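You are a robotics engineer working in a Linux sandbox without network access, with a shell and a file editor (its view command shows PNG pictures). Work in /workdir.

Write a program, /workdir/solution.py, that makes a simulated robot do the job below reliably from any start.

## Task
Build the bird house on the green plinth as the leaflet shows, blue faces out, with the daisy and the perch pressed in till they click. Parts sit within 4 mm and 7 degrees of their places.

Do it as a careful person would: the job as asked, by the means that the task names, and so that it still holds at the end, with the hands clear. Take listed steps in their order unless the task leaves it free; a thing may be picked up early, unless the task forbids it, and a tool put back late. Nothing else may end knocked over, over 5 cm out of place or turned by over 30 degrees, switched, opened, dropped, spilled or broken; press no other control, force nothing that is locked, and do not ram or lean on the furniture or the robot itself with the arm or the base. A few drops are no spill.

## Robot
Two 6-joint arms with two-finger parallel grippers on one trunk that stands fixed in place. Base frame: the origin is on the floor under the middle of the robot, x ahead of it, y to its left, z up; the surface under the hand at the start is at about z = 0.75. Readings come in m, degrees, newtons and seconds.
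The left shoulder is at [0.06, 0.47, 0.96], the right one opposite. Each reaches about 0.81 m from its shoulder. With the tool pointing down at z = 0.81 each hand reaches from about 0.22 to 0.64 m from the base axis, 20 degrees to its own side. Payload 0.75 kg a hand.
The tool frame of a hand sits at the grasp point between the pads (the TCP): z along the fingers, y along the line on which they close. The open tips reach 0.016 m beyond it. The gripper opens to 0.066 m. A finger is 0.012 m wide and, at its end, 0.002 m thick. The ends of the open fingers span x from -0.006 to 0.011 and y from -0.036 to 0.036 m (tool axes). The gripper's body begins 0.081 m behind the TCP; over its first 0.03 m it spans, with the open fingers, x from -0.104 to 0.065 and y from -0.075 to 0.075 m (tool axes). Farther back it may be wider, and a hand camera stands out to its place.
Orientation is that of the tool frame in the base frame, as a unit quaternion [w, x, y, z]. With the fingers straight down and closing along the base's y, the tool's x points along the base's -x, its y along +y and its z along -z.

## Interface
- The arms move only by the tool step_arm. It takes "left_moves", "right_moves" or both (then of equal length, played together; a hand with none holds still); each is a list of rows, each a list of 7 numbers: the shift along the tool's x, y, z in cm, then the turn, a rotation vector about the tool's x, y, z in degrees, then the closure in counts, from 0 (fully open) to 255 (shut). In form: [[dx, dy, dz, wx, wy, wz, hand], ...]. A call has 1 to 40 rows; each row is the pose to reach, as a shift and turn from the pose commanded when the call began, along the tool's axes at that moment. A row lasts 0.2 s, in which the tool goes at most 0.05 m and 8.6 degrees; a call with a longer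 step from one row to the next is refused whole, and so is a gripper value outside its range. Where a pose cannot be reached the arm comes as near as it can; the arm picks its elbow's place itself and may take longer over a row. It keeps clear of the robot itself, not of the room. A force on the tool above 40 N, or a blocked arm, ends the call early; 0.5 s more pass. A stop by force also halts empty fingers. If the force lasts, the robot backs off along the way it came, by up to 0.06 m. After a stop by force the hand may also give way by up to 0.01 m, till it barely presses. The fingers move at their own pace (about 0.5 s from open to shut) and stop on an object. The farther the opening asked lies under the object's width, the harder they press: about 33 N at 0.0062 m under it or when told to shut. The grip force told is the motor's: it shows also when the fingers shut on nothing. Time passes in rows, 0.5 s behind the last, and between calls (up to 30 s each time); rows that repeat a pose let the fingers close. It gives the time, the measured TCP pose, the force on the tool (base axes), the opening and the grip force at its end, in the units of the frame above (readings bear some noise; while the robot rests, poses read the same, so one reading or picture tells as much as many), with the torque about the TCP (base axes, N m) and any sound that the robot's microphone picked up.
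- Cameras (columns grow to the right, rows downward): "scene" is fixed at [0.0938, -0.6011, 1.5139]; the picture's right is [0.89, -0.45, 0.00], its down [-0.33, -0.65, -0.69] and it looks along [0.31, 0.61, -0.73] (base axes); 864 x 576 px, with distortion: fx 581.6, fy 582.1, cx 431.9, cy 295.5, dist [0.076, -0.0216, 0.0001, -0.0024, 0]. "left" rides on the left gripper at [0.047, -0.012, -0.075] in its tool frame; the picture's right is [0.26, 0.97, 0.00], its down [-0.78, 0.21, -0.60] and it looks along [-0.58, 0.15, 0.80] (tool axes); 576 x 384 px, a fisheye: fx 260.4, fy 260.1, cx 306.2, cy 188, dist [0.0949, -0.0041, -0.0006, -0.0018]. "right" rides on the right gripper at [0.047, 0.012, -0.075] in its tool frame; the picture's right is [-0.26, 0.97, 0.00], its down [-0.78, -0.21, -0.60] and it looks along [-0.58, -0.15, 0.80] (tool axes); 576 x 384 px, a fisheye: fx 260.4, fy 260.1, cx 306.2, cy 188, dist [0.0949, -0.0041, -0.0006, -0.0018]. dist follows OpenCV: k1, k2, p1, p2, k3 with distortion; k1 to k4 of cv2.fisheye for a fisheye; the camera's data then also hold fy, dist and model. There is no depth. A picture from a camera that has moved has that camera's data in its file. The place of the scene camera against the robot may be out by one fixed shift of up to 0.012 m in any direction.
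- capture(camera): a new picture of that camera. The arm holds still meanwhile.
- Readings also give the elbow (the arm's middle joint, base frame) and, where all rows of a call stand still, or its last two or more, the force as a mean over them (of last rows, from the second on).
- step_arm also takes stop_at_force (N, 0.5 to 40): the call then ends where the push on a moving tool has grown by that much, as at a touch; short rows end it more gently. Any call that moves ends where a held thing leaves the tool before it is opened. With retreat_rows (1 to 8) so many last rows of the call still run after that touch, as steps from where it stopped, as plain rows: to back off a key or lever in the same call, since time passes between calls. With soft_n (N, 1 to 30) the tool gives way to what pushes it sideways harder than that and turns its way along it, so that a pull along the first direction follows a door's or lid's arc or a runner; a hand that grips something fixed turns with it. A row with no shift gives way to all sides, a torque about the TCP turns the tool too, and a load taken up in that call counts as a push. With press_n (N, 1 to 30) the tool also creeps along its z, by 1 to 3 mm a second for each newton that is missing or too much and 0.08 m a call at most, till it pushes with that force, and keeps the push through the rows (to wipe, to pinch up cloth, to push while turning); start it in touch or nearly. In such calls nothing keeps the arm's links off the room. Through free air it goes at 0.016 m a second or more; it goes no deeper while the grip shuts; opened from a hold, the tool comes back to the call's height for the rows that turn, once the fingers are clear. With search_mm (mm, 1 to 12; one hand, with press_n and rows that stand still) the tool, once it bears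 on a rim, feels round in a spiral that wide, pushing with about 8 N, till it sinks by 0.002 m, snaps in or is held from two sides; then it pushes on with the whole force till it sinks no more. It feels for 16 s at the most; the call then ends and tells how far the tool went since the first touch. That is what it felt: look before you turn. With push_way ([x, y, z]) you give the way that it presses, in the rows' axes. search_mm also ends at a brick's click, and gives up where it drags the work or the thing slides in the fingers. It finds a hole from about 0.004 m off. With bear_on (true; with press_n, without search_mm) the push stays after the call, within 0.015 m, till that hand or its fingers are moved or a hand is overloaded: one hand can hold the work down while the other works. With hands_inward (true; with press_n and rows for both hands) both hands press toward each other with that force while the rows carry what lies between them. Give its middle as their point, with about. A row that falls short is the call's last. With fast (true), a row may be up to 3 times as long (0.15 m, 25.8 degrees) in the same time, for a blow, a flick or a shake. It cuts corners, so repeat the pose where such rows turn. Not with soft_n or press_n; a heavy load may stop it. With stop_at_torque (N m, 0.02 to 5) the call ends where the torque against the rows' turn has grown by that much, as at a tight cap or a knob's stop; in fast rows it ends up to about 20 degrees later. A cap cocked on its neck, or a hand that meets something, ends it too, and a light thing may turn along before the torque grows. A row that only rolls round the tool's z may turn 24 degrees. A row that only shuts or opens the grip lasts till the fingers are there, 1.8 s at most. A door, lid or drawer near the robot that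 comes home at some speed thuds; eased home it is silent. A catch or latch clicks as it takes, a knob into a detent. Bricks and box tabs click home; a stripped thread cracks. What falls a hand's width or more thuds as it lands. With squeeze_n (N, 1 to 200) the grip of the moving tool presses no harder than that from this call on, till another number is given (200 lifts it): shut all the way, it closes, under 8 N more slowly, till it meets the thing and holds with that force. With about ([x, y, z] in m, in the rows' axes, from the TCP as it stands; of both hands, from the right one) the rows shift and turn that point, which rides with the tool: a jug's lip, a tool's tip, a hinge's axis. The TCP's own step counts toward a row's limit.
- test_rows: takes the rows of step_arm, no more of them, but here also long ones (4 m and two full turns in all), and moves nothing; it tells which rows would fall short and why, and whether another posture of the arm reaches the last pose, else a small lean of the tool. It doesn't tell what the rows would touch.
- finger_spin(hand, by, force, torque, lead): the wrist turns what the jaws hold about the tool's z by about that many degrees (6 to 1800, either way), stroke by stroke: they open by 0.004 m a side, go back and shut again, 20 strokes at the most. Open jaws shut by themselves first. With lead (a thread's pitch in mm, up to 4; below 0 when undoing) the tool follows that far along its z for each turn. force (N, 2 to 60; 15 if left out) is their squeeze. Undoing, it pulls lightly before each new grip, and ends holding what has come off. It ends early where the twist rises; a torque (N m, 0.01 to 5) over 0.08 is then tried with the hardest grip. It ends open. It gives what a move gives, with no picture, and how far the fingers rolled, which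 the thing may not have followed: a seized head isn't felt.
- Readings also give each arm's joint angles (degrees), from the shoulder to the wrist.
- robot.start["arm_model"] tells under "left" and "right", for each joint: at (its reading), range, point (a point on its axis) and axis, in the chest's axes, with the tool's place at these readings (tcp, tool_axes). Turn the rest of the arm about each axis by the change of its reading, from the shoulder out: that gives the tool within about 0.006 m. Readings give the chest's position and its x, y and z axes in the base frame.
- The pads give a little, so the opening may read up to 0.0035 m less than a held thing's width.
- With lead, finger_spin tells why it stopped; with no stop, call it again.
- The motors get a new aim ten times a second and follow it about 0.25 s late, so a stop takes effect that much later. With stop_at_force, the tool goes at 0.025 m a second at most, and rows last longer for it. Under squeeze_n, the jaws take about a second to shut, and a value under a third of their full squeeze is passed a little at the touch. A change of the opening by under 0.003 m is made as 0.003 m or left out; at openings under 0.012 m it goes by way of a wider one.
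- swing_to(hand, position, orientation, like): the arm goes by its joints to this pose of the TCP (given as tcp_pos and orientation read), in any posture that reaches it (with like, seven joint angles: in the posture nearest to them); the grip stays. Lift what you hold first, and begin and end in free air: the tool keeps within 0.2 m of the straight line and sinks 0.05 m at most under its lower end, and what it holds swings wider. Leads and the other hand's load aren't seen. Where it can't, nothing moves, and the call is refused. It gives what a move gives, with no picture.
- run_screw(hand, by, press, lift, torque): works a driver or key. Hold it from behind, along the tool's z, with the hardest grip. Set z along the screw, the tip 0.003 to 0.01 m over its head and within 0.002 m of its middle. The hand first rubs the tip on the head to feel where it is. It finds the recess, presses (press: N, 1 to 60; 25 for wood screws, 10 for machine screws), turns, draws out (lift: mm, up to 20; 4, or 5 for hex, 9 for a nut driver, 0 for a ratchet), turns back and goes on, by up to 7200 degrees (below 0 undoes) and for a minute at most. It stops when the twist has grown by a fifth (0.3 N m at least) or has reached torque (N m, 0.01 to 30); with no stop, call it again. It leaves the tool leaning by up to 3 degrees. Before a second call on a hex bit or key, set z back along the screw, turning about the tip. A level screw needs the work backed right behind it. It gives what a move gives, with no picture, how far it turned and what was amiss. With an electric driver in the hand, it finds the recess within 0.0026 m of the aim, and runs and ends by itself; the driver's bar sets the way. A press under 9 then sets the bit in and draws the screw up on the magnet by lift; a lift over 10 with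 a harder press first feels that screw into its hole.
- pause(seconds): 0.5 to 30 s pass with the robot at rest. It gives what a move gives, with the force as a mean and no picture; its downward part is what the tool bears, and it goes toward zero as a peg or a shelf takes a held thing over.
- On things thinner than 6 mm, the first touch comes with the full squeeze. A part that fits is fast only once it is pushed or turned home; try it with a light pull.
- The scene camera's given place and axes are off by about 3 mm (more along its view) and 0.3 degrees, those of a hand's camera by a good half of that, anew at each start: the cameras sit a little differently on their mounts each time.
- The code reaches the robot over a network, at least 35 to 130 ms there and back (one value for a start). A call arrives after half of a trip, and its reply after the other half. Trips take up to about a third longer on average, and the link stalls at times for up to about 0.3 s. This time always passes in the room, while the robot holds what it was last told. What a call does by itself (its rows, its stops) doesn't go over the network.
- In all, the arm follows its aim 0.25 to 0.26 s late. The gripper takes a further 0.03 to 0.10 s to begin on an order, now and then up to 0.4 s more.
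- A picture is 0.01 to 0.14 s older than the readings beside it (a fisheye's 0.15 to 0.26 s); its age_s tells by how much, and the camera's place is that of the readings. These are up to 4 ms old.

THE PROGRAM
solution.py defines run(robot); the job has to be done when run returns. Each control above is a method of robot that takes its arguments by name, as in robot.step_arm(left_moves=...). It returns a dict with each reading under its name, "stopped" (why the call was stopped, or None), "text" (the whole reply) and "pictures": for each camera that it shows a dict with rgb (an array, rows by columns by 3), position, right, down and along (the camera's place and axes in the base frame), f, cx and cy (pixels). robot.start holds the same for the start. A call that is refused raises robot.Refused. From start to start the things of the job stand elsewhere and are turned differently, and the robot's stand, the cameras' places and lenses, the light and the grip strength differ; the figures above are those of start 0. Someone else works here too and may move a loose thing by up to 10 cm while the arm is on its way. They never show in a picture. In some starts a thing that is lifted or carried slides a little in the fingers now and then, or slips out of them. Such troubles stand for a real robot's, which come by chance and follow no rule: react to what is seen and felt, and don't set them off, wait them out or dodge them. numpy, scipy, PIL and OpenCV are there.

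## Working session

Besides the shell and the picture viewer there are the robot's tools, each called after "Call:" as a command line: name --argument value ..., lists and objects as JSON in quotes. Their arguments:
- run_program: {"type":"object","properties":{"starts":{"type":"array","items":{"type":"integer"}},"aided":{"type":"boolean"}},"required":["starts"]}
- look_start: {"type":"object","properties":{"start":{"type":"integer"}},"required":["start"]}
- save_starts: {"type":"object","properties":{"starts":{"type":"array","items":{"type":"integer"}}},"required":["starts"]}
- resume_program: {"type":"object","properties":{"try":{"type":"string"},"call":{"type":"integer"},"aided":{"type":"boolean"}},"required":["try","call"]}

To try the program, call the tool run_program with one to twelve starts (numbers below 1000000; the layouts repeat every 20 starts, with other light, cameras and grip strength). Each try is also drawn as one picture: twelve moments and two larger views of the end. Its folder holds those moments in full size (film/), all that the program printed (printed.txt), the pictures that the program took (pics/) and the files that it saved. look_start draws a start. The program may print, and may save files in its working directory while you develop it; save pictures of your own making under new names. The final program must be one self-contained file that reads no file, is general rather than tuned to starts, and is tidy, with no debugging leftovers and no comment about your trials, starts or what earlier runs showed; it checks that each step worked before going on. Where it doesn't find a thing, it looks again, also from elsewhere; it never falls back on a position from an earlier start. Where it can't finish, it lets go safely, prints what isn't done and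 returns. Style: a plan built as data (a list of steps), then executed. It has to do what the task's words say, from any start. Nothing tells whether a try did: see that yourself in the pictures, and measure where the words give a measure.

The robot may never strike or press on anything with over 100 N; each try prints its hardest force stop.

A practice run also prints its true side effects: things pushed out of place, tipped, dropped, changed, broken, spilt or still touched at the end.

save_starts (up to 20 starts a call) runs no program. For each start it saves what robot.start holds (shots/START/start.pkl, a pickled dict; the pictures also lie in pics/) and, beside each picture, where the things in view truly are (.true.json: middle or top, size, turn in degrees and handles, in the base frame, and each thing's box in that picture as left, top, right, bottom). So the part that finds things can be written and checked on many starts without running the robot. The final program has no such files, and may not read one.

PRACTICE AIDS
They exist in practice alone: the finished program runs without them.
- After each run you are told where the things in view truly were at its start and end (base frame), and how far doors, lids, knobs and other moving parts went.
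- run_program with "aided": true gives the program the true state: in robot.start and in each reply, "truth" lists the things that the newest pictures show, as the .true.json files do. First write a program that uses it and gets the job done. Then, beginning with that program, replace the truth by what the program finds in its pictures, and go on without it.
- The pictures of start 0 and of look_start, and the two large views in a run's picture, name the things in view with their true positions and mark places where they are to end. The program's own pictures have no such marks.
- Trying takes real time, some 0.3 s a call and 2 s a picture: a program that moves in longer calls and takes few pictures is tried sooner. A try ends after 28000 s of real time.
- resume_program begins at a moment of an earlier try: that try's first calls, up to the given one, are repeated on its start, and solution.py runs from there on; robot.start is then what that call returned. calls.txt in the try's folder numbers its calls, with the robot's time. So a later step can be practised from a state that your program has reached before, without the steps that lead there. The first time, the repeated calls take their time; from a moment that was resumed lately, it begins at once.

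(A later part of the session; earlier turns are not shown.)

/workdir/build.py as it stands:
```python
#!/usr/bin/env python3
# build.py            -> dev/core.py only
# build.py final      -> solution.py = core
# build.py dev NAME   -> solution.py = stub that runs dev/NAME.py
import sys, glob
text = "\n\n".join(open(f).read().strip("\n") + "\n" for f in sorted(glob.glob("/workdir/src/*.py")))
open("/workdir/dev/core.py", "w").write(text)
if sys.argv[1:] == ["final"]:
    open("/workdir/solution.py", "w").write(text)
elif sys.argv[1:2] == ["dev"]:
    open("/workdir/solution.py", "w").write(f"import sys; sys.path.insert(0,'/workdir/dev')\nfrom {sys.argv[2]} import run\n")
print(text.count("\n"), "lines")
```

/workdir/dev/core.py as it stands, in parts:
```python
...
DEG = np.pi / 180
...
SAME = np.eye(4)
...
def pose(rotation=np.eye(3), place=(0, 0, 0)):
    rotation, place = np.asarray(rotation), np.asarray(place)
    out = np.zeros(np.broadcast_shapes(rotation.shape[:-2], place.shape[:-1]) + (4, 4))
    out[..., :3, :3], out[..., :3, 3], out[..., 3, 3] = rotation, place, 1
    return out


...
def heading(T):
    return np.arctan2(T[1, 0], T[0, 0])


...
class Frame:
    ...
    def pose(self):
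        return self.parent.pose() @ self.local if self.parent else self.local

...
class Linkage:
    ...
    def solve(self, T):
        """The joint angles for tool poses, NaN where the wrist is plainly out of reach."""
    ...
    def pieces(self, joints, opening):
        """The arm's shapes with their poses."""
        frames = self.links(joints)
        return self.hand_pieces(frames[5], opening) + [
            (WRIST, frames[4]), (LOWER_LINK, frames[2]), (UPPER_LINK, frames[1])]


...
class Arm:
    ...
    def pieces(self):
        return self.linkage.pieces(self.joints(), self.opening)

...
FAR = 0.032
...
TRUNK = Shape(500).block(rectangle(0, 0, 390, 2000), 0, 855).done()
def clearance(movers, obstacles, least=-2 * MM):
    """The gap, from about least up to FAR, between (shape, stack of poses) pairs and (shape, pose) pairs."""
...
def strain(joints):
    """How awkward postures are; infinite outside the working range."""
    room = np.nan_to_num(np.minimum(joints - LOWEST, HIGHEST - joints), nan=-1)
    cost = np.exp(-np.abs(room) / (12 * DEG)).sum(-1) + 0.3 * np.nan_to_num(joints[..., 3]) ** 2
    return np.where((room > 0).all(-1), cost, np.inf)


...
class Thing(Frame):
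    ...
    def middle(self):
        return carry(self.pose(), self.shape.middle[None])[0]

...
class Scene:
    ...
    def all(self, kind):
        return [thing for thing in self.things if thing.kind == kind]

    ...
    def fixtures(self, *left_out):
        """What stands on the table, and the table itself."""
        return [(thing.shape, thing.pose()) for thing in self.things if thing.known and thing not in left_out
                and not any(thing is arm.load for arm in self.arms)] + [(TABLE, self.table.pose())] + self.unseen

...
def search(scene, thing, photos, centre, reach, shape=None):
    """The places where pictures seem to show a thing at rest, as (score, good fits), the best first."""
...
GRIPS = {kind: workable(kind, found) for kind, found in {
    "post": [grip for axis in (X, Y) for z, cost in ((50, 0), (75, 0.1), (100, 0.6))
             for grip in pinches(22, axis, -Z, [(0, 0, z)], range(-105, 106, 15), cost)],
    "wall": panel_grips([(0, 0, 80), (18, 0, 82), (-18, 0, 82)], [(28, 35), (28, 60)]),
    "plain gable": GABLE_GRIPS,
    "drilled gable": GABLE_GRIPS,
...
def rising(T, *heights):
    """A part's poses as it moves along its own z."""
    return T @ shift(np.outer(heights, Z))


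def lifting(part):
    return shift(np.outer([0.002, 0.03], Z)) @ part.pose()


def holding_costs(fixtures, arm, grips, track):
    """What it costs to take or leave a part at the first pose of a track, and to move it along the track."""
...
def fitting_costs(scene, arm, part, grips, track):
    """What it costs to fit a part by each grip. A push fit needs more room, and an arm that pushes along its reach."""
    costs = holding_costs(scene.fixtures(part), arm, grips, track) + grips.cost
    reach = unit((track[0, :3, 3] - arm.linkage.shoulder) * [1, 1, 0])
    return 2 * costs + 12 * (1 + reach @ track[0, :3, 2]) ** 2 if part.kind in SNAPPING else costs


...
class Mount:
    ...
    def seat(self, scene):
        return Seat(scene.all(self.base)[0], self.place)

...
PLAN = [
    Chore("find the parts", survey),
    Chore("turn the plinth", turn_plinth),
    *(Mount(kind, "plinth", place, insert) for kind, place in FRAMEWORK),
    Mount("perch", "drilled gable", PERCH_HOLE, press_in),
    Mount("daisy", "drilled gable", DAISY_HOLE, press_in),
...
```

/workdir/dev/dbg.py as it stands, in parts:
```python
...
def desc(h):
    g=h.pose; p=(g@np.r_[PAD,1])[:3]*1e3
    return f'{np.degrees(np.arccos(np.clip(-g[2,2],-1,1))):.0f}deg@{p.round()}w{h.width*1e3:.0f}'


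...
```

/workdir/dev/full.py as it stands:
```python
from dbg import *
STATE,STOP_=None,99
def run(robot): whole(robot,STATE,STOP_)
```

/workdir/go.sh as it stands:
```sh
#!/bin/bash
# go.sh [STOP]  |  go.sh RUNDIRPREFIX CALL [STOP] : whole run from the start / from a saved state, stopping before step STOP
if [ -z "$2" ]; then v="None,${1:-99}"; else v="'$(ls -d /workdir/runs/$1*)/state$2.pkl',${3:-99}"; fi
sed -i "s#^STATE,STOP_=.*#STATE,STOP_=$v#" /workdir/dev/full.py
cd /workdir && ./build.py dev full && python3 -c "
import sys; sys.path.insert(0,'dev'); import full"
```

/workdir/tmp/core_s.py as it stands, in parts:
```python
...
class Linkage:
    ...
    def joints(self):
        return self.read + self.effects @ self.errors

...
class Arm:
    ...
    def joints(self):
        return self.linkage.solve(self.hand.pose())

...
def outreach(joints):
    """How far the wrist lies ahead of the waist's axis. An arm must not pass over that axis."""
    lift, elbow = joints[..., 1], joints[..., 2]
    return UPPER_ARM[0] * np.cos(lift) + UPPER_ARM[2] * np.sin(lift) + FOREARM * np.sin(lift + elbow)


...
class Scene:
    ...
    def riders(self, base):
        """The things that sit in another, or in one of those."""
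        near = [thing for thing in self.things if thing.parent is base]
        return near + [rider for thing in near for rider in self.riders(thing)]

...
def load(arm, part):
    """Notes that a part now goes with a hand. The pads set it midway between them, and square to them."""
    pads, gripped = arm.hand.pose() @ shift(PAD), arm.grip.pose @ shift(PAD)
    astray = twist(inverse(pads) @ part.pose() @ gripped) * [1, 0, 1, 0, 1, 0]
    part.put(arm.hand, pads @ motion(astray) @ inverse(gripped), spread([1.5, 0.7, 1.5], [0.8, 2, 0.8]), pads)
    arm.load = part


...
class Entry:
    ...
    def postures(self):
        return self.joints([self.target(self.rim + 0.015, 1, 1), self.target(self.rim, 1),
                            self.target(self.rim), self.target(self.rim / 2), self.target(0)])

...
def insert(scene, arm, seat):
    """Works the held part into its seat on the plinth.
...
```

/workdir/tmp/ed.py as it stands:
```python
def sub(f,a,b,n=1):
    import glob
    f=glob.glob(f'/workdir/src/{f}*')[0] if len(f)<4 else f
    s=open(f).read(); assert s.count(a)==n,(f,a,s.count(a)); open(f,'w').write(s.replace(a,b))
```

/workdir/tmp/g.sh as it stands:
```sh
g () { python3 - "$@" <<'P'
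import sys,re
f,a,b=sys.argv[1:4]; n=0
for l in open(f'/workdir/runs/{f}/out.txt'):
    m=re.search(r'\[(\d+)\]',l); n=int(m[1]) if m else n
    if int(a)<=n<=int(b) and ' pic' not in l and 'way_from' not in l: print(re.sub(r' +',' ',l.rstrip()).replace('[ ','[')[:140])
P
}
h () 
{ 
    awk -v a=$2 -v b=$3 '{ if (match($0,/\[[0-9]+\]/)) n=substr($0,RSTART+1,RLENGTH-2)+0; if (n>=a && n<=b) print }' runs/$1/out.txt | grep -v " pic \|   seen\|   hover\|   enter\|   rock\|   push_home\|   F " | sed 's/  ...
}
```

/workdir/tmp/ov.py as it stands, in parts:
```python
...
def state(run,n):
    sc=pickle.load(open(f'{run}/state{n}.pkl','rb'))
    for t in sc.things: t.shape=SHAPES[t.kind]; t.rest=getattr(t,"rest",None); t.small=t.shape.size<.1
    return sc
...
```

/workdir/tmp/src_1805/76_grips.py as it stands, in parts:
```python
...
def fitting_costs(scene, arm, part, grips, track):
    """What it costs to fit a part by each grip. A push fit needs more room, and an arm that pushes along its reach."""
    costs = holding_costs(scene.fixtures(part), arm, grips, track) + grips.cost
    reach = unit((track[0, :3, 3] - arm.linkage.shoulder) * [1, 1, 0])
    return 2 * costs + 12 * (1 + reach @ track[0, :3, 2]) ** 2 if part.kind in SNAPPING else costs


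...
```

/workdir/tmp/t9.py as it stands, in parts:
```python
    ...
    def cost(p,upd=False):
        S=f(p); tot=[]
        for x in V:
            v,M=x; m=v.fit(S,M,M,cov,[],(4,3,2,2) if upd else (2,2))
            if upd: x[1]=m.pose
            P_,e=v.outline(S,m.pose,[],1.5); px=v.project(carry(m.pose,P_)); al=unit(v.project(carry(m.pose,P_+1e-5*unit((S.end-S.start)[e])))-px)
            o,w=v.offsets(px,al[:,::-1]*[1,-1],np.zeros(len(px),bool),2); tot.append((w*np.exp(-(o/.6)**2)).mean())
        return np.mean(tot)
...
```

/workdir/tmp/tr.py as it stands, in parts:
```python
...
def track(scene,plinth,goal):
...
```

```bash
cd /workdir; . tmp/g.sh; g 058_start179 511 578 | head -50; echo; h 058_start179 598 760 | head -30; echo; cat runs/058_start198/printed.txt | cut -c1-200 | head
```

```text
[517] seen slip [0.9 0.2 -1.4][0.1 -0.7 0.2] plinth [0.1 -0.3 -0.1] [-0.78 0.38 0.96]mm [-0.47 -0.02 0.27]deg
[521] seen slip [-0.3 0. 0.4][-0.2 1. -0.2] plinth [0.1 -0. 0.1] [-0.81 0.51 0.95]mm [-0.3 -0.1 0.32]deg
[524] hover [0. 1.41] [0. -3.1 3.4][-12.5 0.2 0.1]
 steady plain gable 30deg@[22. 0. 112.]w6
[540] seen [-0.1 -1.4 3.4][-12.7 0.3 -0.1] slip [0. -0.1 0.1][0. -0. -0.] plinth [0.1 0.1 -0.1] [-0.53 0.59 0.84]mm [-0.1 -0.12 0.42]deg
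[543] hover [0. 1.41] [0.4 -3.3 3.7][-12.8 0.1 0.1]
[551] enter [4.3 -0.9 -2.6][-0.4 -0.3 0.2]
[553] F 6 [3.8 -2.2 -3.4][-0.7 -0.1 0.1] [3. 2. 17.] [0. 22. -4.] [170. 895.4 -448.3]
[555] F 9 [3.7 -2.6 -3.7][-0.8 0.1 0.1] [3. 1. 17.] [3. 25. -6.] [170. 895.3 -448.3]
[557] F 12 [3.7 -3.8 -3.9][-0.9 0.2 0.1] [0. 2. 17.] [3. 24. -5.] [170.1 895.3 -448.1]
[559] F 15 [4. -5.1 -4.8][-1.1 0.6 0.3] [4. -1. 22.] [0. 22. -7.] [170.2 895.3 -447.6]
[561] F 18 [4.4 -6.6 -5.9][-1.4 0.9 0.5] [-0. -1. 19.] [3. 23. -9.] [170.3 895.2 -447.7]
[563] F 6 [4.6 -6.7 -6.4][-1.3 0.9 0.5] [1. 1. 11.] [5. 22. -3.] [170.1 895.1 -448.5]
[568] seen [1.9 8.6 4. ][25.3 0.3 2.8] slip [3.4 0. -0.5][0.6 -27.2 0.8] plinth [0.5 0.6 0.2] [0.4 1.15 4.42]mm [0.38 1.9 0.18]deg
[574] seen [4. 11.3 8.4][24.5 0.1 1.8] slip [-0. -0. 0.][-0. -0.1 -0. ] plinth [-0.2 0.5 -0.1] [0.44 1.01 1.93]mm [1.22 0.78 0.35]deg
!!! [578] 938s the perch cannot be tilted over its place
 [578] 938s recover
=== [578] 938s step 10 fit a perch to the drilled gable cpu 186

 [598] 971s hand_over (24s) [1.11 -0.11 0.73]mm [-0.05 0.76 -0.02]deg w12.2
 [598] 972s way_from_hand (1s) 9.8 left 119deg@[2. -1. 14.]w11 > 50deg@[-1. -3. 31.]w11
 [619] 994s hand_over (22s) [0.15 -1.5 0.04]mm [-0.88 -0.36 -0.01]deg w11.9
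 [619] 994s way_from_hand (0s) 2.8 right 51deg@[-1. -2. 31.]w11 > None
 steady plain gable 15deg@[0. 0. 132.]w6
[664] >>> heard: snap
 final 0.2mm 0.6deg 
=== [676] 1083s step 11 fit a daisy to the drilled gable cpu 205
 [676] 1083s way_from_table (0s) 9.0 right 20deg@[2. -1. 19.]w49 > None
 [691] 1097s pick_up (14s) [0.6 -0.1 -0.03]mm [0.05 0.07 -0.05]deg w46.9
 [691] 1097s way_from_hand (0s) 8.1 right 20deg@[2. -1. 19.]w49 > None
 steady plain gable 15deg@[0. 0. 132.]w6
[738] >>> heard: snap
 final 0.3mm 0.2deg 
=== [750] 1188s step 12 fit a fence to the plinth cpu 217
 [750] 1188s way_from_table (0s) 2.8 right 30deg@[0. 0. 44.]w60 > None

fit a fence to the plinth: the right arm was held up: stopped in row 5 (right hand): the force on the tool passed its limit at 47 N (the readings are from after the stop); the commanded pose is now th
fit a fence to the plinth: the right arm was held up: stopped in row 4 (right hand): the force on the tool passed its limit at 52 N (the readings are from after the stop); the commanded pose is now th
fit a fence to the plinth: the right arm was held up: stopped in row 5 (right hand): the force on the tool passed its limit at 49 N (the readings are from after the stop); the commanded pose is now th
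left []
```

```bash
cd /workdir; sleep 540; cat tmp/s_a.txt tmp/s_b.txt | cut -c1-170
```

```text
2000 L0  (0.373 +0.042 -15) ok 72s
2002 L2  (0.373 +0.053 -20) pe> pe> ok 91s 
      10:HIT right table -6 pinch<pinch_<take
2004 L4 perch moved -70,-65 (0.367 -0.114 -27) wall=9 wa> ok 75s 
      10:HIT right lamp -5 pinch<pinch_<take 
      10:HIT right table -7 pinch<pinch_<take
2006 L6  (0.410 -0.032 -22) po> wall=9 wa> ok 78s 
      7:HIT right post -6 push_down<push_home<insert
2008 L8 plinth moved -29,-1 (0.364 +0.020 -16) da> da> ok 66s
2010 L10  (0.359 +0.046 -15) ok 63s 
      10:HIT right table -4 pinch<pinch_<take
2012 L12  (0.368 +0.011 -18) ok 64s 
      13:HIT right roof -5 push_down<push_home<insert
2001 L1 perch moved 2,70 (0.370 -0.086 -7) pl> pl> ok 82s
2003 L3  (0.404 +0.034 -21) ok 71s 
      13:HIT right roof -4 hover<insert<do 
      13:HIT right roof -4 enter<insert<do 
      13:HIT right roof -5 enter<insert<do
2005 L5 left board moved 52,1 (0.384 +0.056 -14) ok 70s 
      11:HIT right trunk -4 enter<try_entry<press_in 
      13:HIT right roof -6 push_down<push_home<insert 
      13:HIT right roof -7 push_down<push_home<insert
2007 L7  (0.360 +0.062 -15) ok 66s 
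      10:HIT right right board -4 pinch<pinch_<take 
      13:HIT right roof -6 push_down<push_home<insert
2009 L9  (0.364 +0.058 -16) ok 74s 
      10:HIT right right board -6 pinch<pinch_<take 
      10:HIT right drilled gable -5 enter<try_entry<press_in
2011 L11 daisy moved -20,-25 (0.369 +0.010 -18) pe> pe> ok 76s 
      13:HIT right roof -4 enter<insert<do 
      13:HIT right roof -5 enter<insert<do
2013 L13  (0.355 +0.119 -15) pe> pe> da> da> ok 64s
```

```bash
cd /workdir; cat > tmp/f13.py <<'E'
import sys,re; sys.path[:0]=['dev','tmp']
from ov import *
import core
from dbg import desc
np.set_printoptions(precision=1,suppress=True,linewidth=220)
for run in sys.argv[1:]:
    run=glob.glob('runs/'+run+'*')[0]
    k=int(re.search(r'=== \[(\d+)\] \d+s step 13 ',open(run+'/out.txt').read())[1]); sc=state(run,k)
    step=PLAN[13]; seat=step.seat(sc); track=rising(seat.pose(),0,.01,.032)
    part=[p for p in sc.all('fence') if p.parent is not seat.base][0]; G=GRIPS['fence']; roof,=sc.all('roof')
    print(run,'plinth',(seat.base.pose()[:2,3]*1e3).round(),round(heading(seat.base.pose())/DEG),'roof',(roof.middle()*1e3).round())
    res=[]
    for arm in sc.arms:
        c=fitting_costs(sc,arm,part,G,track); p=holding_costs(sc.fixtures(part),arm,G,lifting(part))
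        for idx in zip(*np.nonzero(np.isfinite(c))):
            g=G[idx]; q=arm.linkage.solve(track[:1]@g.pose); pc=arm.linkage.pieces(q,g.opening)
            gr=clearance(pc[:5],[(roof.shape,roof.pose())],-FAR)[0]
            gh=clearance(pc[:1]+pc[3:5],sc.fixtures(part,roof),-FAR)[0]; gf=clearance(pc[1:3],sc.fixtures(part,roof),-FAR)[0]
            H=track[0]@g.pose
            res.append((c[idx]+p[idx[0]].min(),f'  {arm.name} {desc(g)} fit {c[idx]:.1f} pick {p[idx[0]].min():.1f} roof {gr*1e3:.0f} palm {gh*1e3:.0f} fing {gf*1e3:.0f} strain {strain(q)[0]:.1f} xz {H[2,0]:.2f}',c[idx]))
    for r in sorted(res,key=lambda r:min(r[0],r[2]+6))[:7]: print(r[1])
E
python tmp/f13.py 058_start198 058_start183 057_start173 058_start197; cat tmp/s_a.txt tmp/s_b.txt | grep -A3 "^201[4-9]" | cut -c1-150
```

```text
runs/058_start198 plinth [372. -97.] -21 roof [ 424. -327.  808.]
  right 20deg@[ 0.  0. 44.]w60 fit 1.6 pick 0.2 roof 6 palm 12 fing 7 strain 0.4 xz 0.34
  right 10deg@[ 0.  0. 44.]w60 fit 1.9 pick 0.2 roof 20 palm 8 fing 4 strain 0.3 xz 0.17
  right 10deg@[ 0.  0. 44.]w60 fit 2.3 pick 0.5 roof 32 palm 6 fing 3 strain 0.2 xz -0.17
  right 20deg@[ 0. -0. 44.]w60 fit 1.6 pick 1.3 roof 32 palm 23 fing 5 strain 0.4 xz -0.34
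  right 30deg@[ 8.  0. 46.]w6 fit 5.2 pick 0.3 roof 32 palm 9 fing 4 strain 0.3 xz 0.50
  right 40deg@[ 8. -0. 46.]w6 fit 5.7 pick 0.5 roof 32 palm 32 fing 4 strain 0.7 xz -0.64
  right 30deg@[24.  0. 46.]w6 fit 5.9 pick 0.3 roof 29 palm 15 fing 10 strain 0.4 xz 0.50
runs/058_start183 plinth [393.  42.] -20 roof [ 435. -168.  808.]
  right 20deg@[ 0.  0. 44.]w60 fit 1.7 pick 0.5 roof 9 palm 12 fing 5 strain 0.6 xz 0.34
  right 10deg@[ 0.  0. 44.]w60 fit 2.3 pick 0.3 roof 23 palm 7 fing 4 strain 0.8 xz 0.17
  right 20deg@[ 0. -0. 44.]w60 fit 2.1 pick 0.6 roof 12 palm 23 fing 4 strain 0.3 xz -0.34
  right 10deg@[ 0.  0. 44.]w60 fit 2.4 pick 0.3 roof 26 palm 7 fing 3 strain 0.3 xz -0.17
  right 10deg@[24.  0. 46.]w6 fit 9.2 pick 0.3 roof 26 palm 4 fing 2 strain 1.3 xz 0.17
  right 10deg@[24. -0. 46.]w6 fit 10.0 pick 0.3 roof 26 palm 9 fing 1 strain 1.2 xz -0.17
  right 30deg@[ 0.  0. 44.]w60 fit 13.0 pick 1.1 roof -1 palm 16 fing 5 strain 0.6 xz 0.50
runs/057_start173 plinth [376. 133.] -17 roof [ 367. -119.  810.]
  right 20deg@[ 0.  0. 44.]w60 fit 1.8 pick 0.2 roof 18 palm 12 fing 8 strain 1.1 xz 0.34
  right 20deg@[ 0. -0. 44.]w60 fit 1.7 pick 0.8 roof 32 palm 23 fing 6 strain 0.7 xz -0.34
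  right 30deg@[ 0. -0. 44.]w60 fit 1.6 pick 1.0 roof 32 palm 28 fing 6 strain 0.6 xz -0.50
  right 40deg@[ 0. -0. 44.]w60 fit 1.9 pick 1.4 roof 29 palm 32 fing 6 strain 0.9 xz -0.64
  right 10deg@[ 0.  0. 44.]w60 fit 4.1 pick 0.2 roof 31 palm 8 fing 4 strain 2.3 xz 0.17
  right 50deg@[-0.  0. 44.]w60 fit 2.8 pick 3.0 roof 16 palm 32 fing 6 strain 1.7 xz -0.77
  right 30deg@[ 0.  0. 44.]w60 fit 7.5 pick 0.3 roof 0 palm 15 fing 8 strain 0.8 xz 0.50
runs/058_start197 plinth [368.  30.] -6 roof [ 387. -223.  814.]
  right 20deg@[ 0.  0. 44.]w60 fit 1.3 pick 0.6 roof 23 palm 11 fing 6 strain 0.3 xz 0.34
  right 20deg@[ 0. -0. 44.]w60 fit 1.4 pick 0.9 roof 32 palm 22 fing 6 strain 0.3 xz -0.34
  right 10deg@[ 0.  0. 44.]w60 fit 2.1 pick 0.2 roof 32 palm 7 fing 4 strain 0.4 xz 0.17
  right 10deg@[ 0.  0. 44.]w60 fit 2.5 pick 0.4 roof 32 palm 6 fing 3 strain 0.3 xz -0.17
  right 30deg@[ 0.  0. 44.]w60 fit 1.5 pick inf roof 7 palm 14 fing 6 strain 0.4 xz 0.50
  right 30deg@[ 0. -0. 44.]w60 fit 1.6 pick inf roof 32 palm 27 fing 6 strain 0.4 xz -0.50
  right 40deg@[ 0. -0. 44.]w60 fit 1.9 pick inf roof 32 palm 32 fing 6 strain 0.7 xz -0.64
2014 L14 plinth moved 25,23 (0.406 -0.027 -22) pe> pe> ok 74s 
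      7:HIT left post -4 push_down<push_home<insert
2001 L1 perch moved 2,70 (0.370 -0.086 -7) pl> pl> ok 82s
2003 L3  (0.404 +0.034 -21) ok 71s 
--
2015 L15 perch moved -5,26 (0.417 +0.079 -52) wa> ok 62s
```

```bash
cd /workdir; grep -n "Passage(\|\.gaps(" src/* | cut -c1-170; sleep 100; pgrep -f stress.py; cat tmp/s_a.txt tmp/s_b.txt | sed -n '/^201[6-9]/,/^20[01][0-5]/p' | cut -c1-150
```

```text
src/65_planning.py:71:            gaps, overrun = self.gaps(line), np.maximum(LOWEST - line, line - HIGHEST).max(1)
src/65_planning.py:90:        ends = self.gaps(np.array([start, end]))
src/65_planning.py:95:            return (self.gaps(joints) > np.minimum(margin, np.minimum(*near))).all()
src/65_planning.py:101:            return joints[self.gaps(joints) > margin]
src/70_scene.py:128:        return Passage(arm, self.fixtures(*left_out) + other.pieces() + carried, arm.opening,
src/70_scene.py:149:        room = Passage(arm, self.passage(arm).obstacles, np.linspace(0, WIDEST, 6))
src/70_scene.py:150:        if room.gaps(np.tile(arm.joints(), (6, 1))).min() < 0.01:
src/70_scene.py:189:        best = best[self.passage(arm).gaps(joints[best]) > 0.025]
src/70_scene.py:190:        best = best[Passage(arm, reserved, arm.opening).gaps(joints[best]) > 0.02][:30]
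src/76_grips.py:117:        gaps[able] = np.minimum(gaps[able], Passage(arm, fixtures, flat.opening[able]).gaps(stage[able]))
src/76_grips.py:149:        room = Passage(arm, fixtures, grip.opening, (part.shape, inverse(grip.pose)))
src/76_grips.py:151:            best = best[room.gaps(stage[best]) > 0.022]
src/80_fitting.py:167:    room, ways = Passage(arm, scene.fixtures(), arm.opening), []
src/80_fitting.py:170:        tightness = 4 * np.exp(-room.gaps(postures[:2]).min().clip(-0.1) / 0.004)
src/82_pressing.py:31:            if Passage(holder, needed, grip.opening).gaps(joints).min() > 0.01:
src/82_pressing.py:32:                gap = Passage(holder, reserved, grip.width).gaps(np.array([joints[0], pushing])).min()
src/85_recovery.py:76:    scene.go(arm, joints[np.isfinite(strain(joints)) & (scene.passage(arm).gaps(joints) > 3 * MM)][0])
17026
17028
2016 L16 perch moved -10,-44 (0.393 -0.025 -11) ok 65s
2001 L1 perch moved 2,70 (0.370 -0.086 -7) pl> pl> ok 82s
2017 L17  (0.360 +0.002 -21) pe> pe> ok 80s 
      10:HIT right right board -4 pinch<pinch_<take 
      10:HIT right roof -4 enter<try_entry<press_in
```

```bash
cd /workdir; while pgrep -f stress.py >/dev/null; do sleep 5; done; tail -n4 tmp/s_a.txt tmp/s_b.txt | cut -c1-150; python - <<'E'
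import sys; sys.path.insert(0,'tmp')
from ed import sub
sub('65','''    def gaps(self, joints):
        gaps = np.full(len(joints), -np.inf)
        able = outreach(joints) > 0.08
        if able.any():
            *hand, wrist, lower, upper = self.linkage.pieces(joints[able], (self.opening * np.ones(len(joints)))[able])
            if self.load:
                hand.append((self.load[0], hand[0][1] @ self.load[1]))
            gaps[able] = np.min([clearance([*hand, wrist, lower], [*self.obstacles, (TRUNK, SAME)]),
''','''    def gaps(self, joints, trust=1.0):
        """The least gap at each posture. Behind the fingers errors are larger, so only a share may be trusted there."""
        gaps = np.full(len(joints), -np.inf)
        able = outreach(joints) > 0.08
        if able.any():
            *hand, wrist, lower, upper = self.linkage.pieces(joints[able], (self.opening * np.ones(len(joints)))[able])
            if self.load:
                hand.append((self.load[0], hand[0][1] @ self.load[1]))
            around = [*self.obstacles, (TRUNK, SAME)]
            behind = clearance([hand[0], wrist, lower], around)
            gaps[able] = np.min([clearance(hand[1:], around), behind, trust * behind,
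''')
sub('76','flat.opening[able]).gaps(stage[able]))','flat.opening[able]).gaps(stage[able], 0.5))')
sub('80','room.gaps(postures[:2]).min()','room.gaps(postures[:2], 0.5).min()')
E
./go.sh; python tmp/f13.py 058_start198 058_start183 | grep -A3 runs; export OMP_NUM_THREADS=1; cp tmp/s_a.txt tmp/s_a0.txt; cp tmp/s_b.txt tmp/s_b0.txt;  (python dev/stress.py 2000 2020 2 > tmp/s_a.txt 2>&1 &) ; (python dev/stress.py 2001 2020 2 > tmp/s_b.txt 2>&1 &) ; awk 'length>120' src/*
```

```text
==> tmp/s_a.txt <==
2018 L18 perch moved 18,18 (0.372 -0.110 -31) po> wall=11 wa> da> da> ok 85s 
      7:HIT right post -6 push_down<push_home<insert 
      12:HIT right daisy -6 enter<insert<do 
      12:HIT right daisy -4 enter<insert<do

==> tmp/s_b.txt <==
2017 L17  (0.360 +0.002 -21) pe> pe> ok 80s 
      10:HIT right right board -4 pinch<pinch_<take 
      10:HIT right roof -4 enter<try_entry<press_in
2019 L19 roof moved 25,26 (0.418 +0.133 -49) ok 70s
2608 lines
runs/058_start198 plinth [372. -97.] -21 roof [ 424. -327.  808.]
  right 10deg@[ 0.  0. 44.]w60 fit 2.0 pick 0.3 roof 20 palm 8 fing 4 strain 0.3 xz 0.17
  right 20deg@[ 0. -0. 44.]w60 fit 1.6 pick 1.3 roof 32 palm 23 fing 5 strain 0.4 xz -0.34
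  right 20deg@[ 0.  0. 44.]w60 fit 2.8 pick 0.3 roof 6 palm 12 fing 7 strain 0.4 xz 0.34
--
runs/058_start183 plinth [393.  42.] -20 roof [ 435. -168.  808.]
  right 20deg@[ 0.  0. 44.]w60 fit 2.1 pick 0.5 roof 9 palm 12 fing 5 strain 0.6 xz 0.34
  right 20deg@[ 0. -0. 44.]w60 fit 2.1 pick 0.7 roof 12 palm 23 fing 4 strain 0.3 xz -0.34
  right 10deg@[ 0.  0. 44.]w60 fit 2.4 pick 0.4 roof 26 palm 7 fing 3 strain 0.3 xz -0.17
```

```bash
cd /workdir; sleep 570
```

```text
(no output)
```

```bash
cd /workdir; while pgrep -f stress.py >/dev/null; do sleep 5; done; cat tmp/s_a.txt tmp/s_b.txt | cut -c1-150
```

```text
2000 L0  (0.373 +0.042 -15) ok 84s
2002 L2  (0.373 +0.053 -20) pe> pe> ok 94s 
      10:HIT right table -6 pinch<pinch_<take
2004 L4 perch moved -70,-65 (0.367 -0.114 -27) wa> ok 93s 
      10:HIT right lamp -5 pinch<pinch_<take 
      10:HIT right table -7 pinch<pinch_<take 
      12:HIT right daisy -6 enter<insert<do
2006 L6  (0.410 -0.032 -22) post=10 po> wa> ok 93s
2008 L8 plinth moved -29,-1 (0.364 +0.020 -16) da> da> ok 96s
2010 L10  (0.359 +0.046 -15) ok 93s 
      10:HIT right table -4 pinch<pinch_<take
2012 L12  (0.368 +0.011 -18) ok 92s
2014 L14 plinth moved 25,23 (0.366 -0.035 -19) po> po> pe> pe> da> da> ok 111s
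2016 L16 perch moved -10,-44 (0.393 -0.025 -11) ok 94s
2018 L18 perch moved 18,18 (0.372 -0.110 -31) wa> wa> wall=9 wa> ok 103s
2001 L1 perch moved 2,70 (0.450 -0.086 -74) po> wa> wa> ok 109s 
      6:HIT right post -5 push_down<push_home<insert
2003 L3  (0.424 +0.034 -23) po> po> ok 79s 
      13:HIT right roof -4 enter<insert<do
2005 L5 left board moved 52,1 (0.384 +0.056 -14) ok 71s
2007 L7  (0.360 +0.062 -15) ok 77s 
      10:HIT right right board -4 pinch<pinch_<take
2009 L9  (0.364 +0.058 -16) ok 95s 
      10:HIT right right board -6 pinch<pinch_<take
2011 L11 daisy moved -20,-25 (0.369 +0.010 -18) pe> pe> ok 108s
2013 L13  (0.375 +0.135 -17) pe> pe> ok 91s
2015 L15 perch moved -5,26 (0.417 +0.079 -52) wa> ok 100s
2017 L17  (0.360 +0.002 -21) pe> pe> ok 103s 
      10:HIT right right board -4 pinch<pinch_<take 
      10:HIT right roof -4 enter<try_entry<press_in
2019 L19 roof moved 25,26 (0.418 +0.133 -49) ok 95s
```

```bash
cd /workdir; cp tmp/src_1805/65_planning.py tmp/src_1805/76_grips.py tmp/src_1805/80_fitting.py src/; python - <<'E'
import sys; sys.path.insert(0,'tmp')
from ed import sub
sub('76','''    """What it costs to fit a part by each grip. A push fit needs more room, and an arm that pushes along its reach."""
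    costs = holding_costs(scene.fixtures(part), arm, grips, track) + grips.cost
''','''    """What it costs to fit a part by each grip. The palm should give loose things a wide berth.

    A push fit needs more room, and an arm that pushes along its reach.
    """
    loose = [(thing.shape, thing.pose()) for thing in scene.things
             if thing.known and thing.parent is scene.table and thing is not part and not scene.riders(thing)]
    berth = clearance([(arm.linkage.palm, (track[0] @ grips.pose).reshape(-1, 4, 4))], loose).reshape(grips.cost.shape)
    costs = holding_costs(scene.fixtures(part), arm, grips, track) + grips.cost + 4 * (1 - berth / FAR) ** 4
''')
E
./go.sh; python tmp/f13.py 058_start198 058_start183 057_start173| grep -A3 runs; awk 'length>120' src/*; export OMP_NUM_THREADS=1; (python dev/stress.py 2003 2008 2 > tmp/s_a.txt 2>&1 &) ; python dev/stress.py 2011 2018 6;  python dev/stress.py 2012 2013; sleep 20; cat tmp/s_a.txt
```

```text
2611 lines
runs/058_start198 plinth [372. -97.] -21 roof [ 424. -327.  808.]
  right 10deg@[ 0.  0. 44.]w60 fit 2.0 pick 0.2 roof 20 palm 8 fing 4 strain 0.3 xz 0.17
  right 10deg@[ 0.  0. 44.]w60 fit 2.3 pick 0.5 roof 32 palm 6 fing 3 strain 0.2 xz -0.17
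  right 20deg@[ 0. -0. 44.]w60 fit 1.6 pick 1.3 roof 32 palm 23 fing 5 strain 0.4 xz -0.34
--
runs/058_start183 plinth [393.  42.] -20 roof [ 435. -168.  808.]
  right 10deg@[ 0.  0. 44.]w60 fit 2.3 pick 0.3 roof 23 palm 7 fing 4 strain 0.8 xz 0.17
  right 10deg@[ 0.  0. 44.]w60 fit 2.4 pick 0.3 roof 26 palm 7 fing 3 strain 0.3 xz -0.17
  right 20deg@[ 0. -0. 44.]w60 fit 2.7 pick 0.6 roof 12 palm 23 fing 4 strain 0.3 xz -0.34
--
runs/057_start173 plinth [376. 133.] -17 roof [ 367. -119.  810.]
  right 20deg@[ 0.  0. 44.]w60 fit 1.9 pick 0.2 roof 18 palm 12 fing 8 strain 1.1 xz 0.34
  right 20deg@[ 0. -0. 44.]w60 fit 1.7 pick 0.8 roof 32 palm 23 fing 6 strain 0.7 xz -0.34
  right 30deg@[ 0. -0. 44.]w60 fit 1.6 pick 1.0 roof 32 palm 28 fing 6 strain 0.6 xz -0.50
2011 L11 daisy moved -20,-25 (0.369 +0.010 -18) pe> pe> ok 87s
2017 L17  (0.360 +0.002 -21) pe> pe> ok 81s 
      10:HIT right right board -4 pinch<pinch_<take
2012 L12  (0.368 +0.011 -18) ok 68s
2003 L3  (0.404 +0.034 -21) ok 75s
2005 L5 left board moved 52,1 (0.384 +0.056 -14) ok 67s 
      11:HIT right trunk -4 enter<try_entry<press_in
2007 L7  (0.360 +0.062 -15) ok 64s 
      10:HIT right right board -4 pinch<pinch_<take
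```

```bash
cd /workdir; ./go.sh; df -h /workdir | tail -1
```

```text
2611 lines
/dev/vda        252G   49G   33G  61% /
```

Call:
run_program --starts '[184,215,218,203,211,207]' --aided true

```text
start 184: the program ran to its end; ended at 1685 s after 881 calls; force stops 0; side effects: none; picture: runs/061_start184/film.png
truly, at the start (base frame, m): bird house plinth middle [0.395, -0.1, 0.763], turned -90.0 degrees; grooved post middle [0.284, 0.142, 0.82], turned -92.0 degrees; grooved post middle [0.364, 0.139, 0.82], turned -2.0 degrees; grooved post middle [0.282, 0.077, 0.82], turned -92.0 degrees; grooved post middle [0.362, 0.074, 0.82], turned 178.0 degrees; side wall middle [0.255, 0.263, 0.81], turned -92.0 degrees; side wall middle [0.303, 0.261, 0.81], turned -92.0 degrees; drilled gable middle [0.355, 0.259, 0.841], turned -92.0 degrees; plain gable middle [0.401, 0.258, 0.841], turned -92.0 degrees; picket fence middle [0.373, -0.479, 0.792], turned -92.0 degrees; picket fence middle [0.426, -0.481, 0.792], turned -92.0 degrees; pitched roof middle [0.394, -0.319, 0.809], turned -92.0 degrees; daisy ring middle [0.302, -0.428, 0.767], turned -92.0 degrees; perch peg middle [0.471, -0.546, 0.758], turned -51.0 degrees; parts board middle [0.325, 0.18, 0.765], turned -92.0 degrees; leaflet middle [0.602, -0.322, 0.883], turned -91.0 degrees
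truly, at the end (base frame, m): bird house plinth middle [0.374, -0.096, 0.763], turned -28.0 degrees; grooved post middle [0.313, -0.103, 0.813], turned -27.0 degrees; grooved post middle [0.402, -0.15, 0.813], turned 61.0 degrees; grooved post middle [0.36, -0.015, 0.813], turned -118.0 degrees; grooved post middle [0.448, -0.062, 0.813], turned 152.0 degrees; side wall middle [0.337, -0.058, 0.823], turned -118.0 degrees; drilled gable middle [0.357, -0.127, 0.854], turned -28.0 degrees; plain gable middle [0.405, -0.038, 0.854], turned 152.0 degrees; picket fence middle [0.39, -0.185, 0.785], turned 152.0 degrees; picket fence middle [0.291, -0.133, 0.785], turned -28.0 degrees; pitched roof middle [0.382, -0.081, 0.908], turned -28.0 degrees; daisy ring middle [0.354, -0.133, 0.847], turned 151.0 degrees; perch peg middle [0.347, -0.147, 0.802], turned 30.0 degrees; parts board middle [0.372, -0.379, 0.761], turned -92.0 degrees; gel swatch tile middle [0.34, -0.6, 0.751], turned -90.0 degrees; thirty second key middle [0.51, -0.661, 0.849], slid to -0.0 (shut 0.0, open 0.002)
truly, parts that move: thirty second key slides from 0 (shut) to 2 (open) mm: -0 at the start, -0 to -0 on the way, -0 at the end; sixty second key slides from 0 (shut) to 2 (open) mm: -0 at the start, -0 to -0 on the way, -0 at the end
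fit a perch to the drilled gable: the perch is not where it was
left []

start 215: the program ran to its end; ended at 1562 s after 827 calls; force stops 0; side effects: none; picture: runs/061_start215/film.png
truly, at the start (base frame, m): bird house plinth middle [0.395, 0.05, 0.763], turned -90.0 degrees; grooved post middle [0.328, 0.289, 0.82], turned -76.0 degrees; grooved post middle [0.405, 0.308, 0.82], turned 14.0 degrees; grooved post middle [0.343, 0.226, 0.82], turned -76.0 degrees; grooved post middle [0.421, 0.245, 0.82], turned -166.0 degrees; side wall middle [0.268, 0.398, 0.81], turned -76.0 degrees; side wall middle [0.314, 0.409, 0.81], turned -76.0 degrees; drilled gable middle [0.365, 0.422, 0.841], turned -76.0 degrees; plain gable middle [0.409, 0.433, 0.841], turned -76.0 degrees; picket fence middle [0.363, -0.321, 0.792], turned -85.0 degrees; picket fence middle [0.416, -0.316, 0.792], turned -85.0 degrees; pitched roof middle [0.364, -0.16, 0.809], turned -85.0 degrees; daisy ring middle [0.286, -0.28, 0.767], turned -85.0 degrees; perch peg middle [0.294, -0.347, 0.79], turned -85.0 degrees; parts board middle [0.349, -0.222, 0.761], turned -85.0 degrees; leaflet middle [0.595, -0.19, 0.883], turned -90.0 degrees
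truly, at the end (base frame, m): bird house plinth middle [0.41, 0.068, 0.763], turned -47.0 degrees; grooved post middle [0.492, 0.077, 0.813], turned 133.0 degrees; grooved post middle [0.419, 0.008, 0.813], turned 43.0 degrees; grooved post middle [0.35, 0.081, 0.813], turned -47.0 degrees; grooved post middle [0.423, 0.149, 0.813], turned -137.0 degrees; side wall middle [0.387, 0.116, 0.823], turned -137.0 degrees; side wall middle [0.456, 0.043, 0.823], turned 43.0 degrees; drilled gable middle [0.385, 0.043, 0.854], turned -46.0 degrees; plain gable middle [0.457, 0.114, 0.854], turned 134.0 degrees; picket fence middle [0.396, -0.021, 0.785], turned -47.0 degrees; picket fence middle [0.32, 0.06, 0.785], turned -47.0 degrees; pitched roof middle [0.421, 0.079, 0.909], turned -46.0 degrees; daisy ring middle [0.38, 0.039, 0.847], turned 113.0 degrees; perch peg middle [0.369, 0.028, 0.802], turned 174.0 degrees; gel swatch tile middle [0.34, -0.45, 0.751], turned -90.0 degrees; thirty second key middle [0.507, -0.509, 0.849], slid to -0.0 (shut 0.0, open 0.002)
truly, parts that move: thirty second key slides from 0 (shut) to 2 (open) mm: -0 at the start, -0 to -0 on the way, -0 at the end; sixty second key slides from 0 (shut) to 2 (open) mm: -0 at the start, -0 to -0 on the way, -0 at the end
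fit a daisy to the drilled gable: the daisy is not where it was
left []

start 218: the program ran to its end; ended at 565 s after 290 calls; force stops 0; side effects: none; picture: runs/061_start218/film.png
truly, at the start (base frame, m): bird house plinth middle [0.348, -0.109, 0.763], turned 88.0 degrees; grooved post middle [0.395, 0.134, 0.82], turned -76.0 degrees; grooved post middle [0.473, 0.153, 0.82], turned 14.0 degrees; grooved post middle [0.411, 0.071, 0.82], turned -76.0 degrees; grooved post middle [0.488, 0.09, 0.82], turned -166.0 degrees; side wall middle [0.335, 0.243, 0.81], turned -76.0 degrees; side wall middle [0.382, 0.255, 0.81], turned -76.0 degrees; drilled gable middle [0.432, 0.267, 0.841], turned -76.0 degrees; plain gable middle [0.476, 0.278, 0.841], turned -76.0 degrees; picket fence middle [0.402, -0.486, 0.792], turned -92.0 degrees; picket fence middle [0.455, -0.488, 0.792], turned -92.0 degrees; pitched roof middle [0.422, -0.327, 0.809], turned -92.0 degrees; daisy ring middle [0.331, -0.436, 0.767], turned -92.0 degrees; perch peg middle [0.331, -0.504, 0.79], turned -92.0 degrees; parts board middle [0.425, 0.183, 0.765], turned -76.0 degrees; parts board middle [0.4, -0.386, 0.761], turned -92.0 degrees
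truly, at the end (base frame, m): bird house plinth middle [0.367, -0.098, 0.763], turned -22.0 degrees; grooved post middle [0.344, -0.019, 0.813], turned -111.0 degrees; grooved post middle [0.473, 0.153, 0.82], turned 14.0 degrees; grooved post middle [0.308, -0.112, 0.813], turned -22.0 degrees; grooved post middle [0.437, -0.056, 0.813], turned 158.0 degrees; side wall middle [0.335, 0.243, 0.81], turned -76.0 degrees; side wall middle [0.382, 0.255, 0.81], turned -76.0 degrees; drilled gable middle [0.433, 0.267, 0.841], turned -76.0 degrees; plain gable middle [0.475, 0.277, 0.841], turned -76.0 degrees; picket fence middle [0.402, -0.486, 0.792], turned -92.0 degrees; picket fence middle [0.455, -0.488, 0.792], turned -92.0 degrees; pitched roof middle [0.422, -0.327, 0.809], turned -92.0 degrees; daisy ring middle [0.331, -0.436, 0.767], turned -92.0 degrees; perch peg middle [0.331, -0.504, 0.79], turned -92.0 degrees; parts board middle [0.4, -0.386, 0.761], turned -92.0 degrees; leaflet middle [0.632, -0.336, 0.883], turned -91.0 degrees
truly, parts that move: thirty second key slides from 0 (shut) to 2 (open) mm: -0 at the start, -0 to -0 on the way, -0 at the end; sixty second key slides from 0 (shut) to 2 (open) mm: -0 at the start, -0 to -0 on the way, -0 at the end
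fit a post to the plinth: no hand can take the post
fit a post to the plinth: no hand can take the post
fit a post to the plinth: no hand can take the post
fit a post to the plinth: no hand can take the post
fit a post to the plinth: no hand can take the post

start 203: the program ran to its end; ended at 1593 s after 840 calls; force stops 0; side effects: none; picture: runs/061_start203/film.png
truly, at the start (base frame, m): bird house plinth middle [0.495, 0.05, 0.763], turned -90.0 degrees; grooved post middle [0.417, 0.276, 0.82], turned -87.0 degrees; grooved post middle [0.497, 0.281, 0.82], turned 3.0 degrees; grooved post middle [0.421, 0.211, 0.82], turned -87.0 degrees; grooved post middle [0.501, 0.216, 0.82], turned -177.0 degrees; side wall middle [0.378, 0.394, 0.81], turned -87.0 degrees; side wall middle [0.426, 0.397, 0.81], turned -87.0 degrees; drilled gable middle [0.478, 0.4, 0.841], turned -87.0 degrees; plain gable middle [0.523, 0.403, 0.841], turned -87.0 degrees; picket fence middle [0.482, -0.338, 0.792], turned -91.0 degrees; picket fence middle [0.535, -0.339, 0.792], turned -91.0 degrees; pitched roof middle [0.434, -0.167, 0.809], turned -106.0 degrees; daisy ring middle [0.439, -0.306, 0.767], turned 177.0 degrees; perch peg middle [0.451, -0.359, 0.767], turned 3.0 degrees; parts board middle [0.455, 0.318, 0.765], turned -87.0 degrees; parts board middle [0.479, -0.238, 0.761], turned -91.0 degrees
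truly, at the end (base frame, m): bird house plinth middle [0.398, 0.039, 0.763], turned -20.0 degrees; grooved post middle [0.373, 0.118, 0.813], turned -110.0 degrees; grooved post middle [0.339, 0.023, 0.813], turned -20.0 degrees; grooved post middle [0.467, 0.084, 0.813], turned 160.0 degrees; grooved post middle [0.433, -0.011, 0.813], turned 70.0 degrees; drilled gable middle [0.386, 0.006, 0.854], turned -20.0 degrees; plain gable middle [0.42, 0.101, 0.854], turned 160.0 degrees; picket fence middle [0.426, -0.046, 0.785], turned -20.0 degrees; picket fence middle [0.321, -0.008, 0.785], turned -20.0 degrees; pitched roof middle [0.403, 0.054, 0.908], turned -20.0 degrees; daisy ring middle [0.384, 0.0, 0.847], turned 160.0 degrees; perch peg middle [0.378, -0.015, 0.802], turned -22.0 degrees; art brush middle [0.34, -0.54, 0.755], turned -90.0 degrees; gel swatch tile middle [0.44, -0.45, 0.751], turned -90.0 degrees; gel swatch tile middle [0.44, -0.54, 0.751], turned -90.0 degrees; parts board middle [0.455, 0.318, 0.765], turned -87.0 degrees
truly, parts that move: thirty second key slides from 0 (shut) to 2 (open) mm: -0 at the start, -0 to -0 on the way, -0 at the end; sixty second key slides from 0 (shut) to 2 (open) mm: -0 at the start, -0 to -0 on the way, -0 at the end
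left []

start 211: the program ran to its end; ended at 1585 s after 831 calls; force stops 0; side effects: none; picture: runs/061_start211/film.png
truly, at the start (base frame, m): bird house plinth middle [0.393, -0.009, 0.763], turned -12.0 degrees; grooved post middle [0.354, 0.25, 0.82], turned -95.0 degrees; grooved post middle [0.434, 0.243, 0.82], turned -5.0 degrees; grooved post middle [0.349, 0.185, 0.82], turned -95.0 degrees; grooved post middle [0.429, 0.178, 0.82], turned 175.0 degrees; side wall middle [0.332, 0.372, 0.81], turned -95.0 degrees; side wall middle [0.38, 0.368, 0.81], turned -95.0 degrees; drilled gable middle [0.432, 0.364, 0.841], turned -95.0 degrees; plain gable middle [0.477, 0.36, 0.841], turned -95.0 degrees; picket fence middle [0.42, -0.385, 0.792], turned -90.0 degrees; picket fence middle [0.473, -0.385, 0.792], turned -90.0 degrees; pitched roof middle [0.435, -0.225, 0.809], turned -90.0 degrees; daisy ring middle [0.347, -0.337, 0.767], turned -90.0 degrees; perch peg middle [0.307, -0.267, 0.764], turned -147.0 degrees; parts board middle [0.415, -0.285, 0.761], turned -90.0 degrees; leaflet middle [0.65, -0.24, 0.883], turned -90.0 degrees
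truly, at the end (base frame, m): bird house plinth middle [0.368, 0.012, 0.763], turned -15.0 degrees; grooved post middle [0.433, 0.062, 0.813], turned 165.0 degrees; grooved post middle [0.408, -0.035, 0.814], turned 74.0 degrees; grooved post middle [0.337, 0.088, 0.813], turned -105.0 degrees; grooved post middle [0.311, -0.009, 0.813], turned -14.0 degrees; drilled gable middle [0.359, -0.022, 0.854], turned -15.0 degrees; plain gable middle [0.385, 0.075, 0.854], turned 164.0 degrees; picket fence middle [0.404, -0.072, 0.785], turned -15.0 degrees; picket fence middle [0.296, -0.043, 0.785], turned -15.0 degrees; pitched roof middle [0.371, 0.024, 0.909], turned -15.0 degrees; daisy ring middle [0.357, -0.029, 0.847], turned 164.0 degrees; perch peg middle [0.353, -0.043, 0.802], turned -16.0 degrees; gel swatch tile middle [0.39, -0.5, 0.751], turned -90.0 degrees; art brush middle [0.29, -0.59, 0.755], turned -90.0 degrees; gel swatch tile middle [0.39, -0.59, 0.751], turned -90.0 degrees; thirty second key middle [0.557, -0.559, 0.849], slid to -0.0 (shut 0.0, open 0.002)
truly, parts that move: thirty second key slides from 0 (shut) to 2 (open) mm: -0 at the start, -0 to -0 on the way, -0 at the end; sixty second key slides from 0 (shut) to 2 (open) mm: -0 at the start, -0 to -0 on the way, -0 at the end
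left []

start 207: the program ran to its end; ended at 1536 s after 841 calls; force stops 0; side effects: none; picture: runs/061_start207/film.png
truly, at the start (base frame, m): bird house plinth middle [0.442, 0.062, 0.763], turned -88.0 degrees; grooved post middle [0.352, 0.318, 0.82], turned -89.0 degrees; grooved post middle [0.432, 0.319, 0.82], turned 1.0 degrees; grooved post middle [0.352, 0.253, 0.82], turned -89.0 degrees; grooved post middle [0.432, 0.254, 0.82], turned -179.0 degrees; side wall middle [0.318, 0.438, 0.81], turned -89.0 degrees; side wall middle [0.366, 0.438, 0.81], turned -89.0 degrees; drilled gable middle [0.418, 0.439, 0.841], turned -89.0 degrees; plain gable middle [0.464, 0.439, 0.841], turned -89.0 degrees; picket fence middle [0.42, -0.323, 0.792], turned -91.0 degrees; picket fence middle [0.473, -0.324, 0.792], turned -91.0 degrees; pitched roof middle [0.438, -0.163, 0.809], turned -91.0 degrees; daisy ring middle [0.348, -0.274, 0.767], turned -91.0 degrees; perch peg middle [0.507, -0.284, 0.767], turned 147.0 degrees; parts board middle [0.417, -0.223, 0.761], turned -91.0 degrees; leaflet middle [0.65, -0.19, 0.883], turned -90.0 degrees
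truly, at the end (base frame, m): bird house plinth middle [0.365, 0.071, 0.763], turned -14.0 degrees; grooved post middle [0.405, 0.025, 0.813], turned 76.0 degrees; grooved post middle [0.429, 0.122, 0.813], turned 166.0 degrees; grooved post middle [0.308, 0.049, 0.813], turned -14.0 degrees; grooved post middle [0.332, 0.146, 0.813], turned -104.0 degrees; side wall middle [0.32, 0.099, 0.823], turned -104.0 degrees; plain gable middle [0.38, 0.135, 0.854], turned 166.0 degrees; picket fence middle [0.402, -0.011, 0.785], turned -14.0 degrees; picket fence middle [0.294, 0.016, 0.785], turned -14.0 degrees; pitched roof middle [0.368, 0.086, 0.908], turned -14.0 degrees; art brush middle [0.29, -0.54, 0.755], turned -90.0 degrees; gel swatch tile middle [0.39, -0.45, 0.751], turned -90.0 degrees; parts board middle [0.391, 0.359, 0.765], turned -89.0 degrees; gel swatch tile middle [0.39, -0.54, 0.751], turned -90.0 degrees; thirty second key middle [0.557, -0.509, 0.849], slid to -0.0 (shut 0.0, open 0.002); sixty second key middle [0.557, -0.539, 0.849], slid to -0.0 (shut 0.0, open 0.002)
truly, parts that move: thirty second key slides from 0 (shut) to 2 (open) mm: -0 at the start, -0 to -0 on the way, -0 at the end; sixty second key slides from 0 (shut) to 2 (open) mm: -0 at the start, -0 to -0 on the way, -0 at the end
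left []
```

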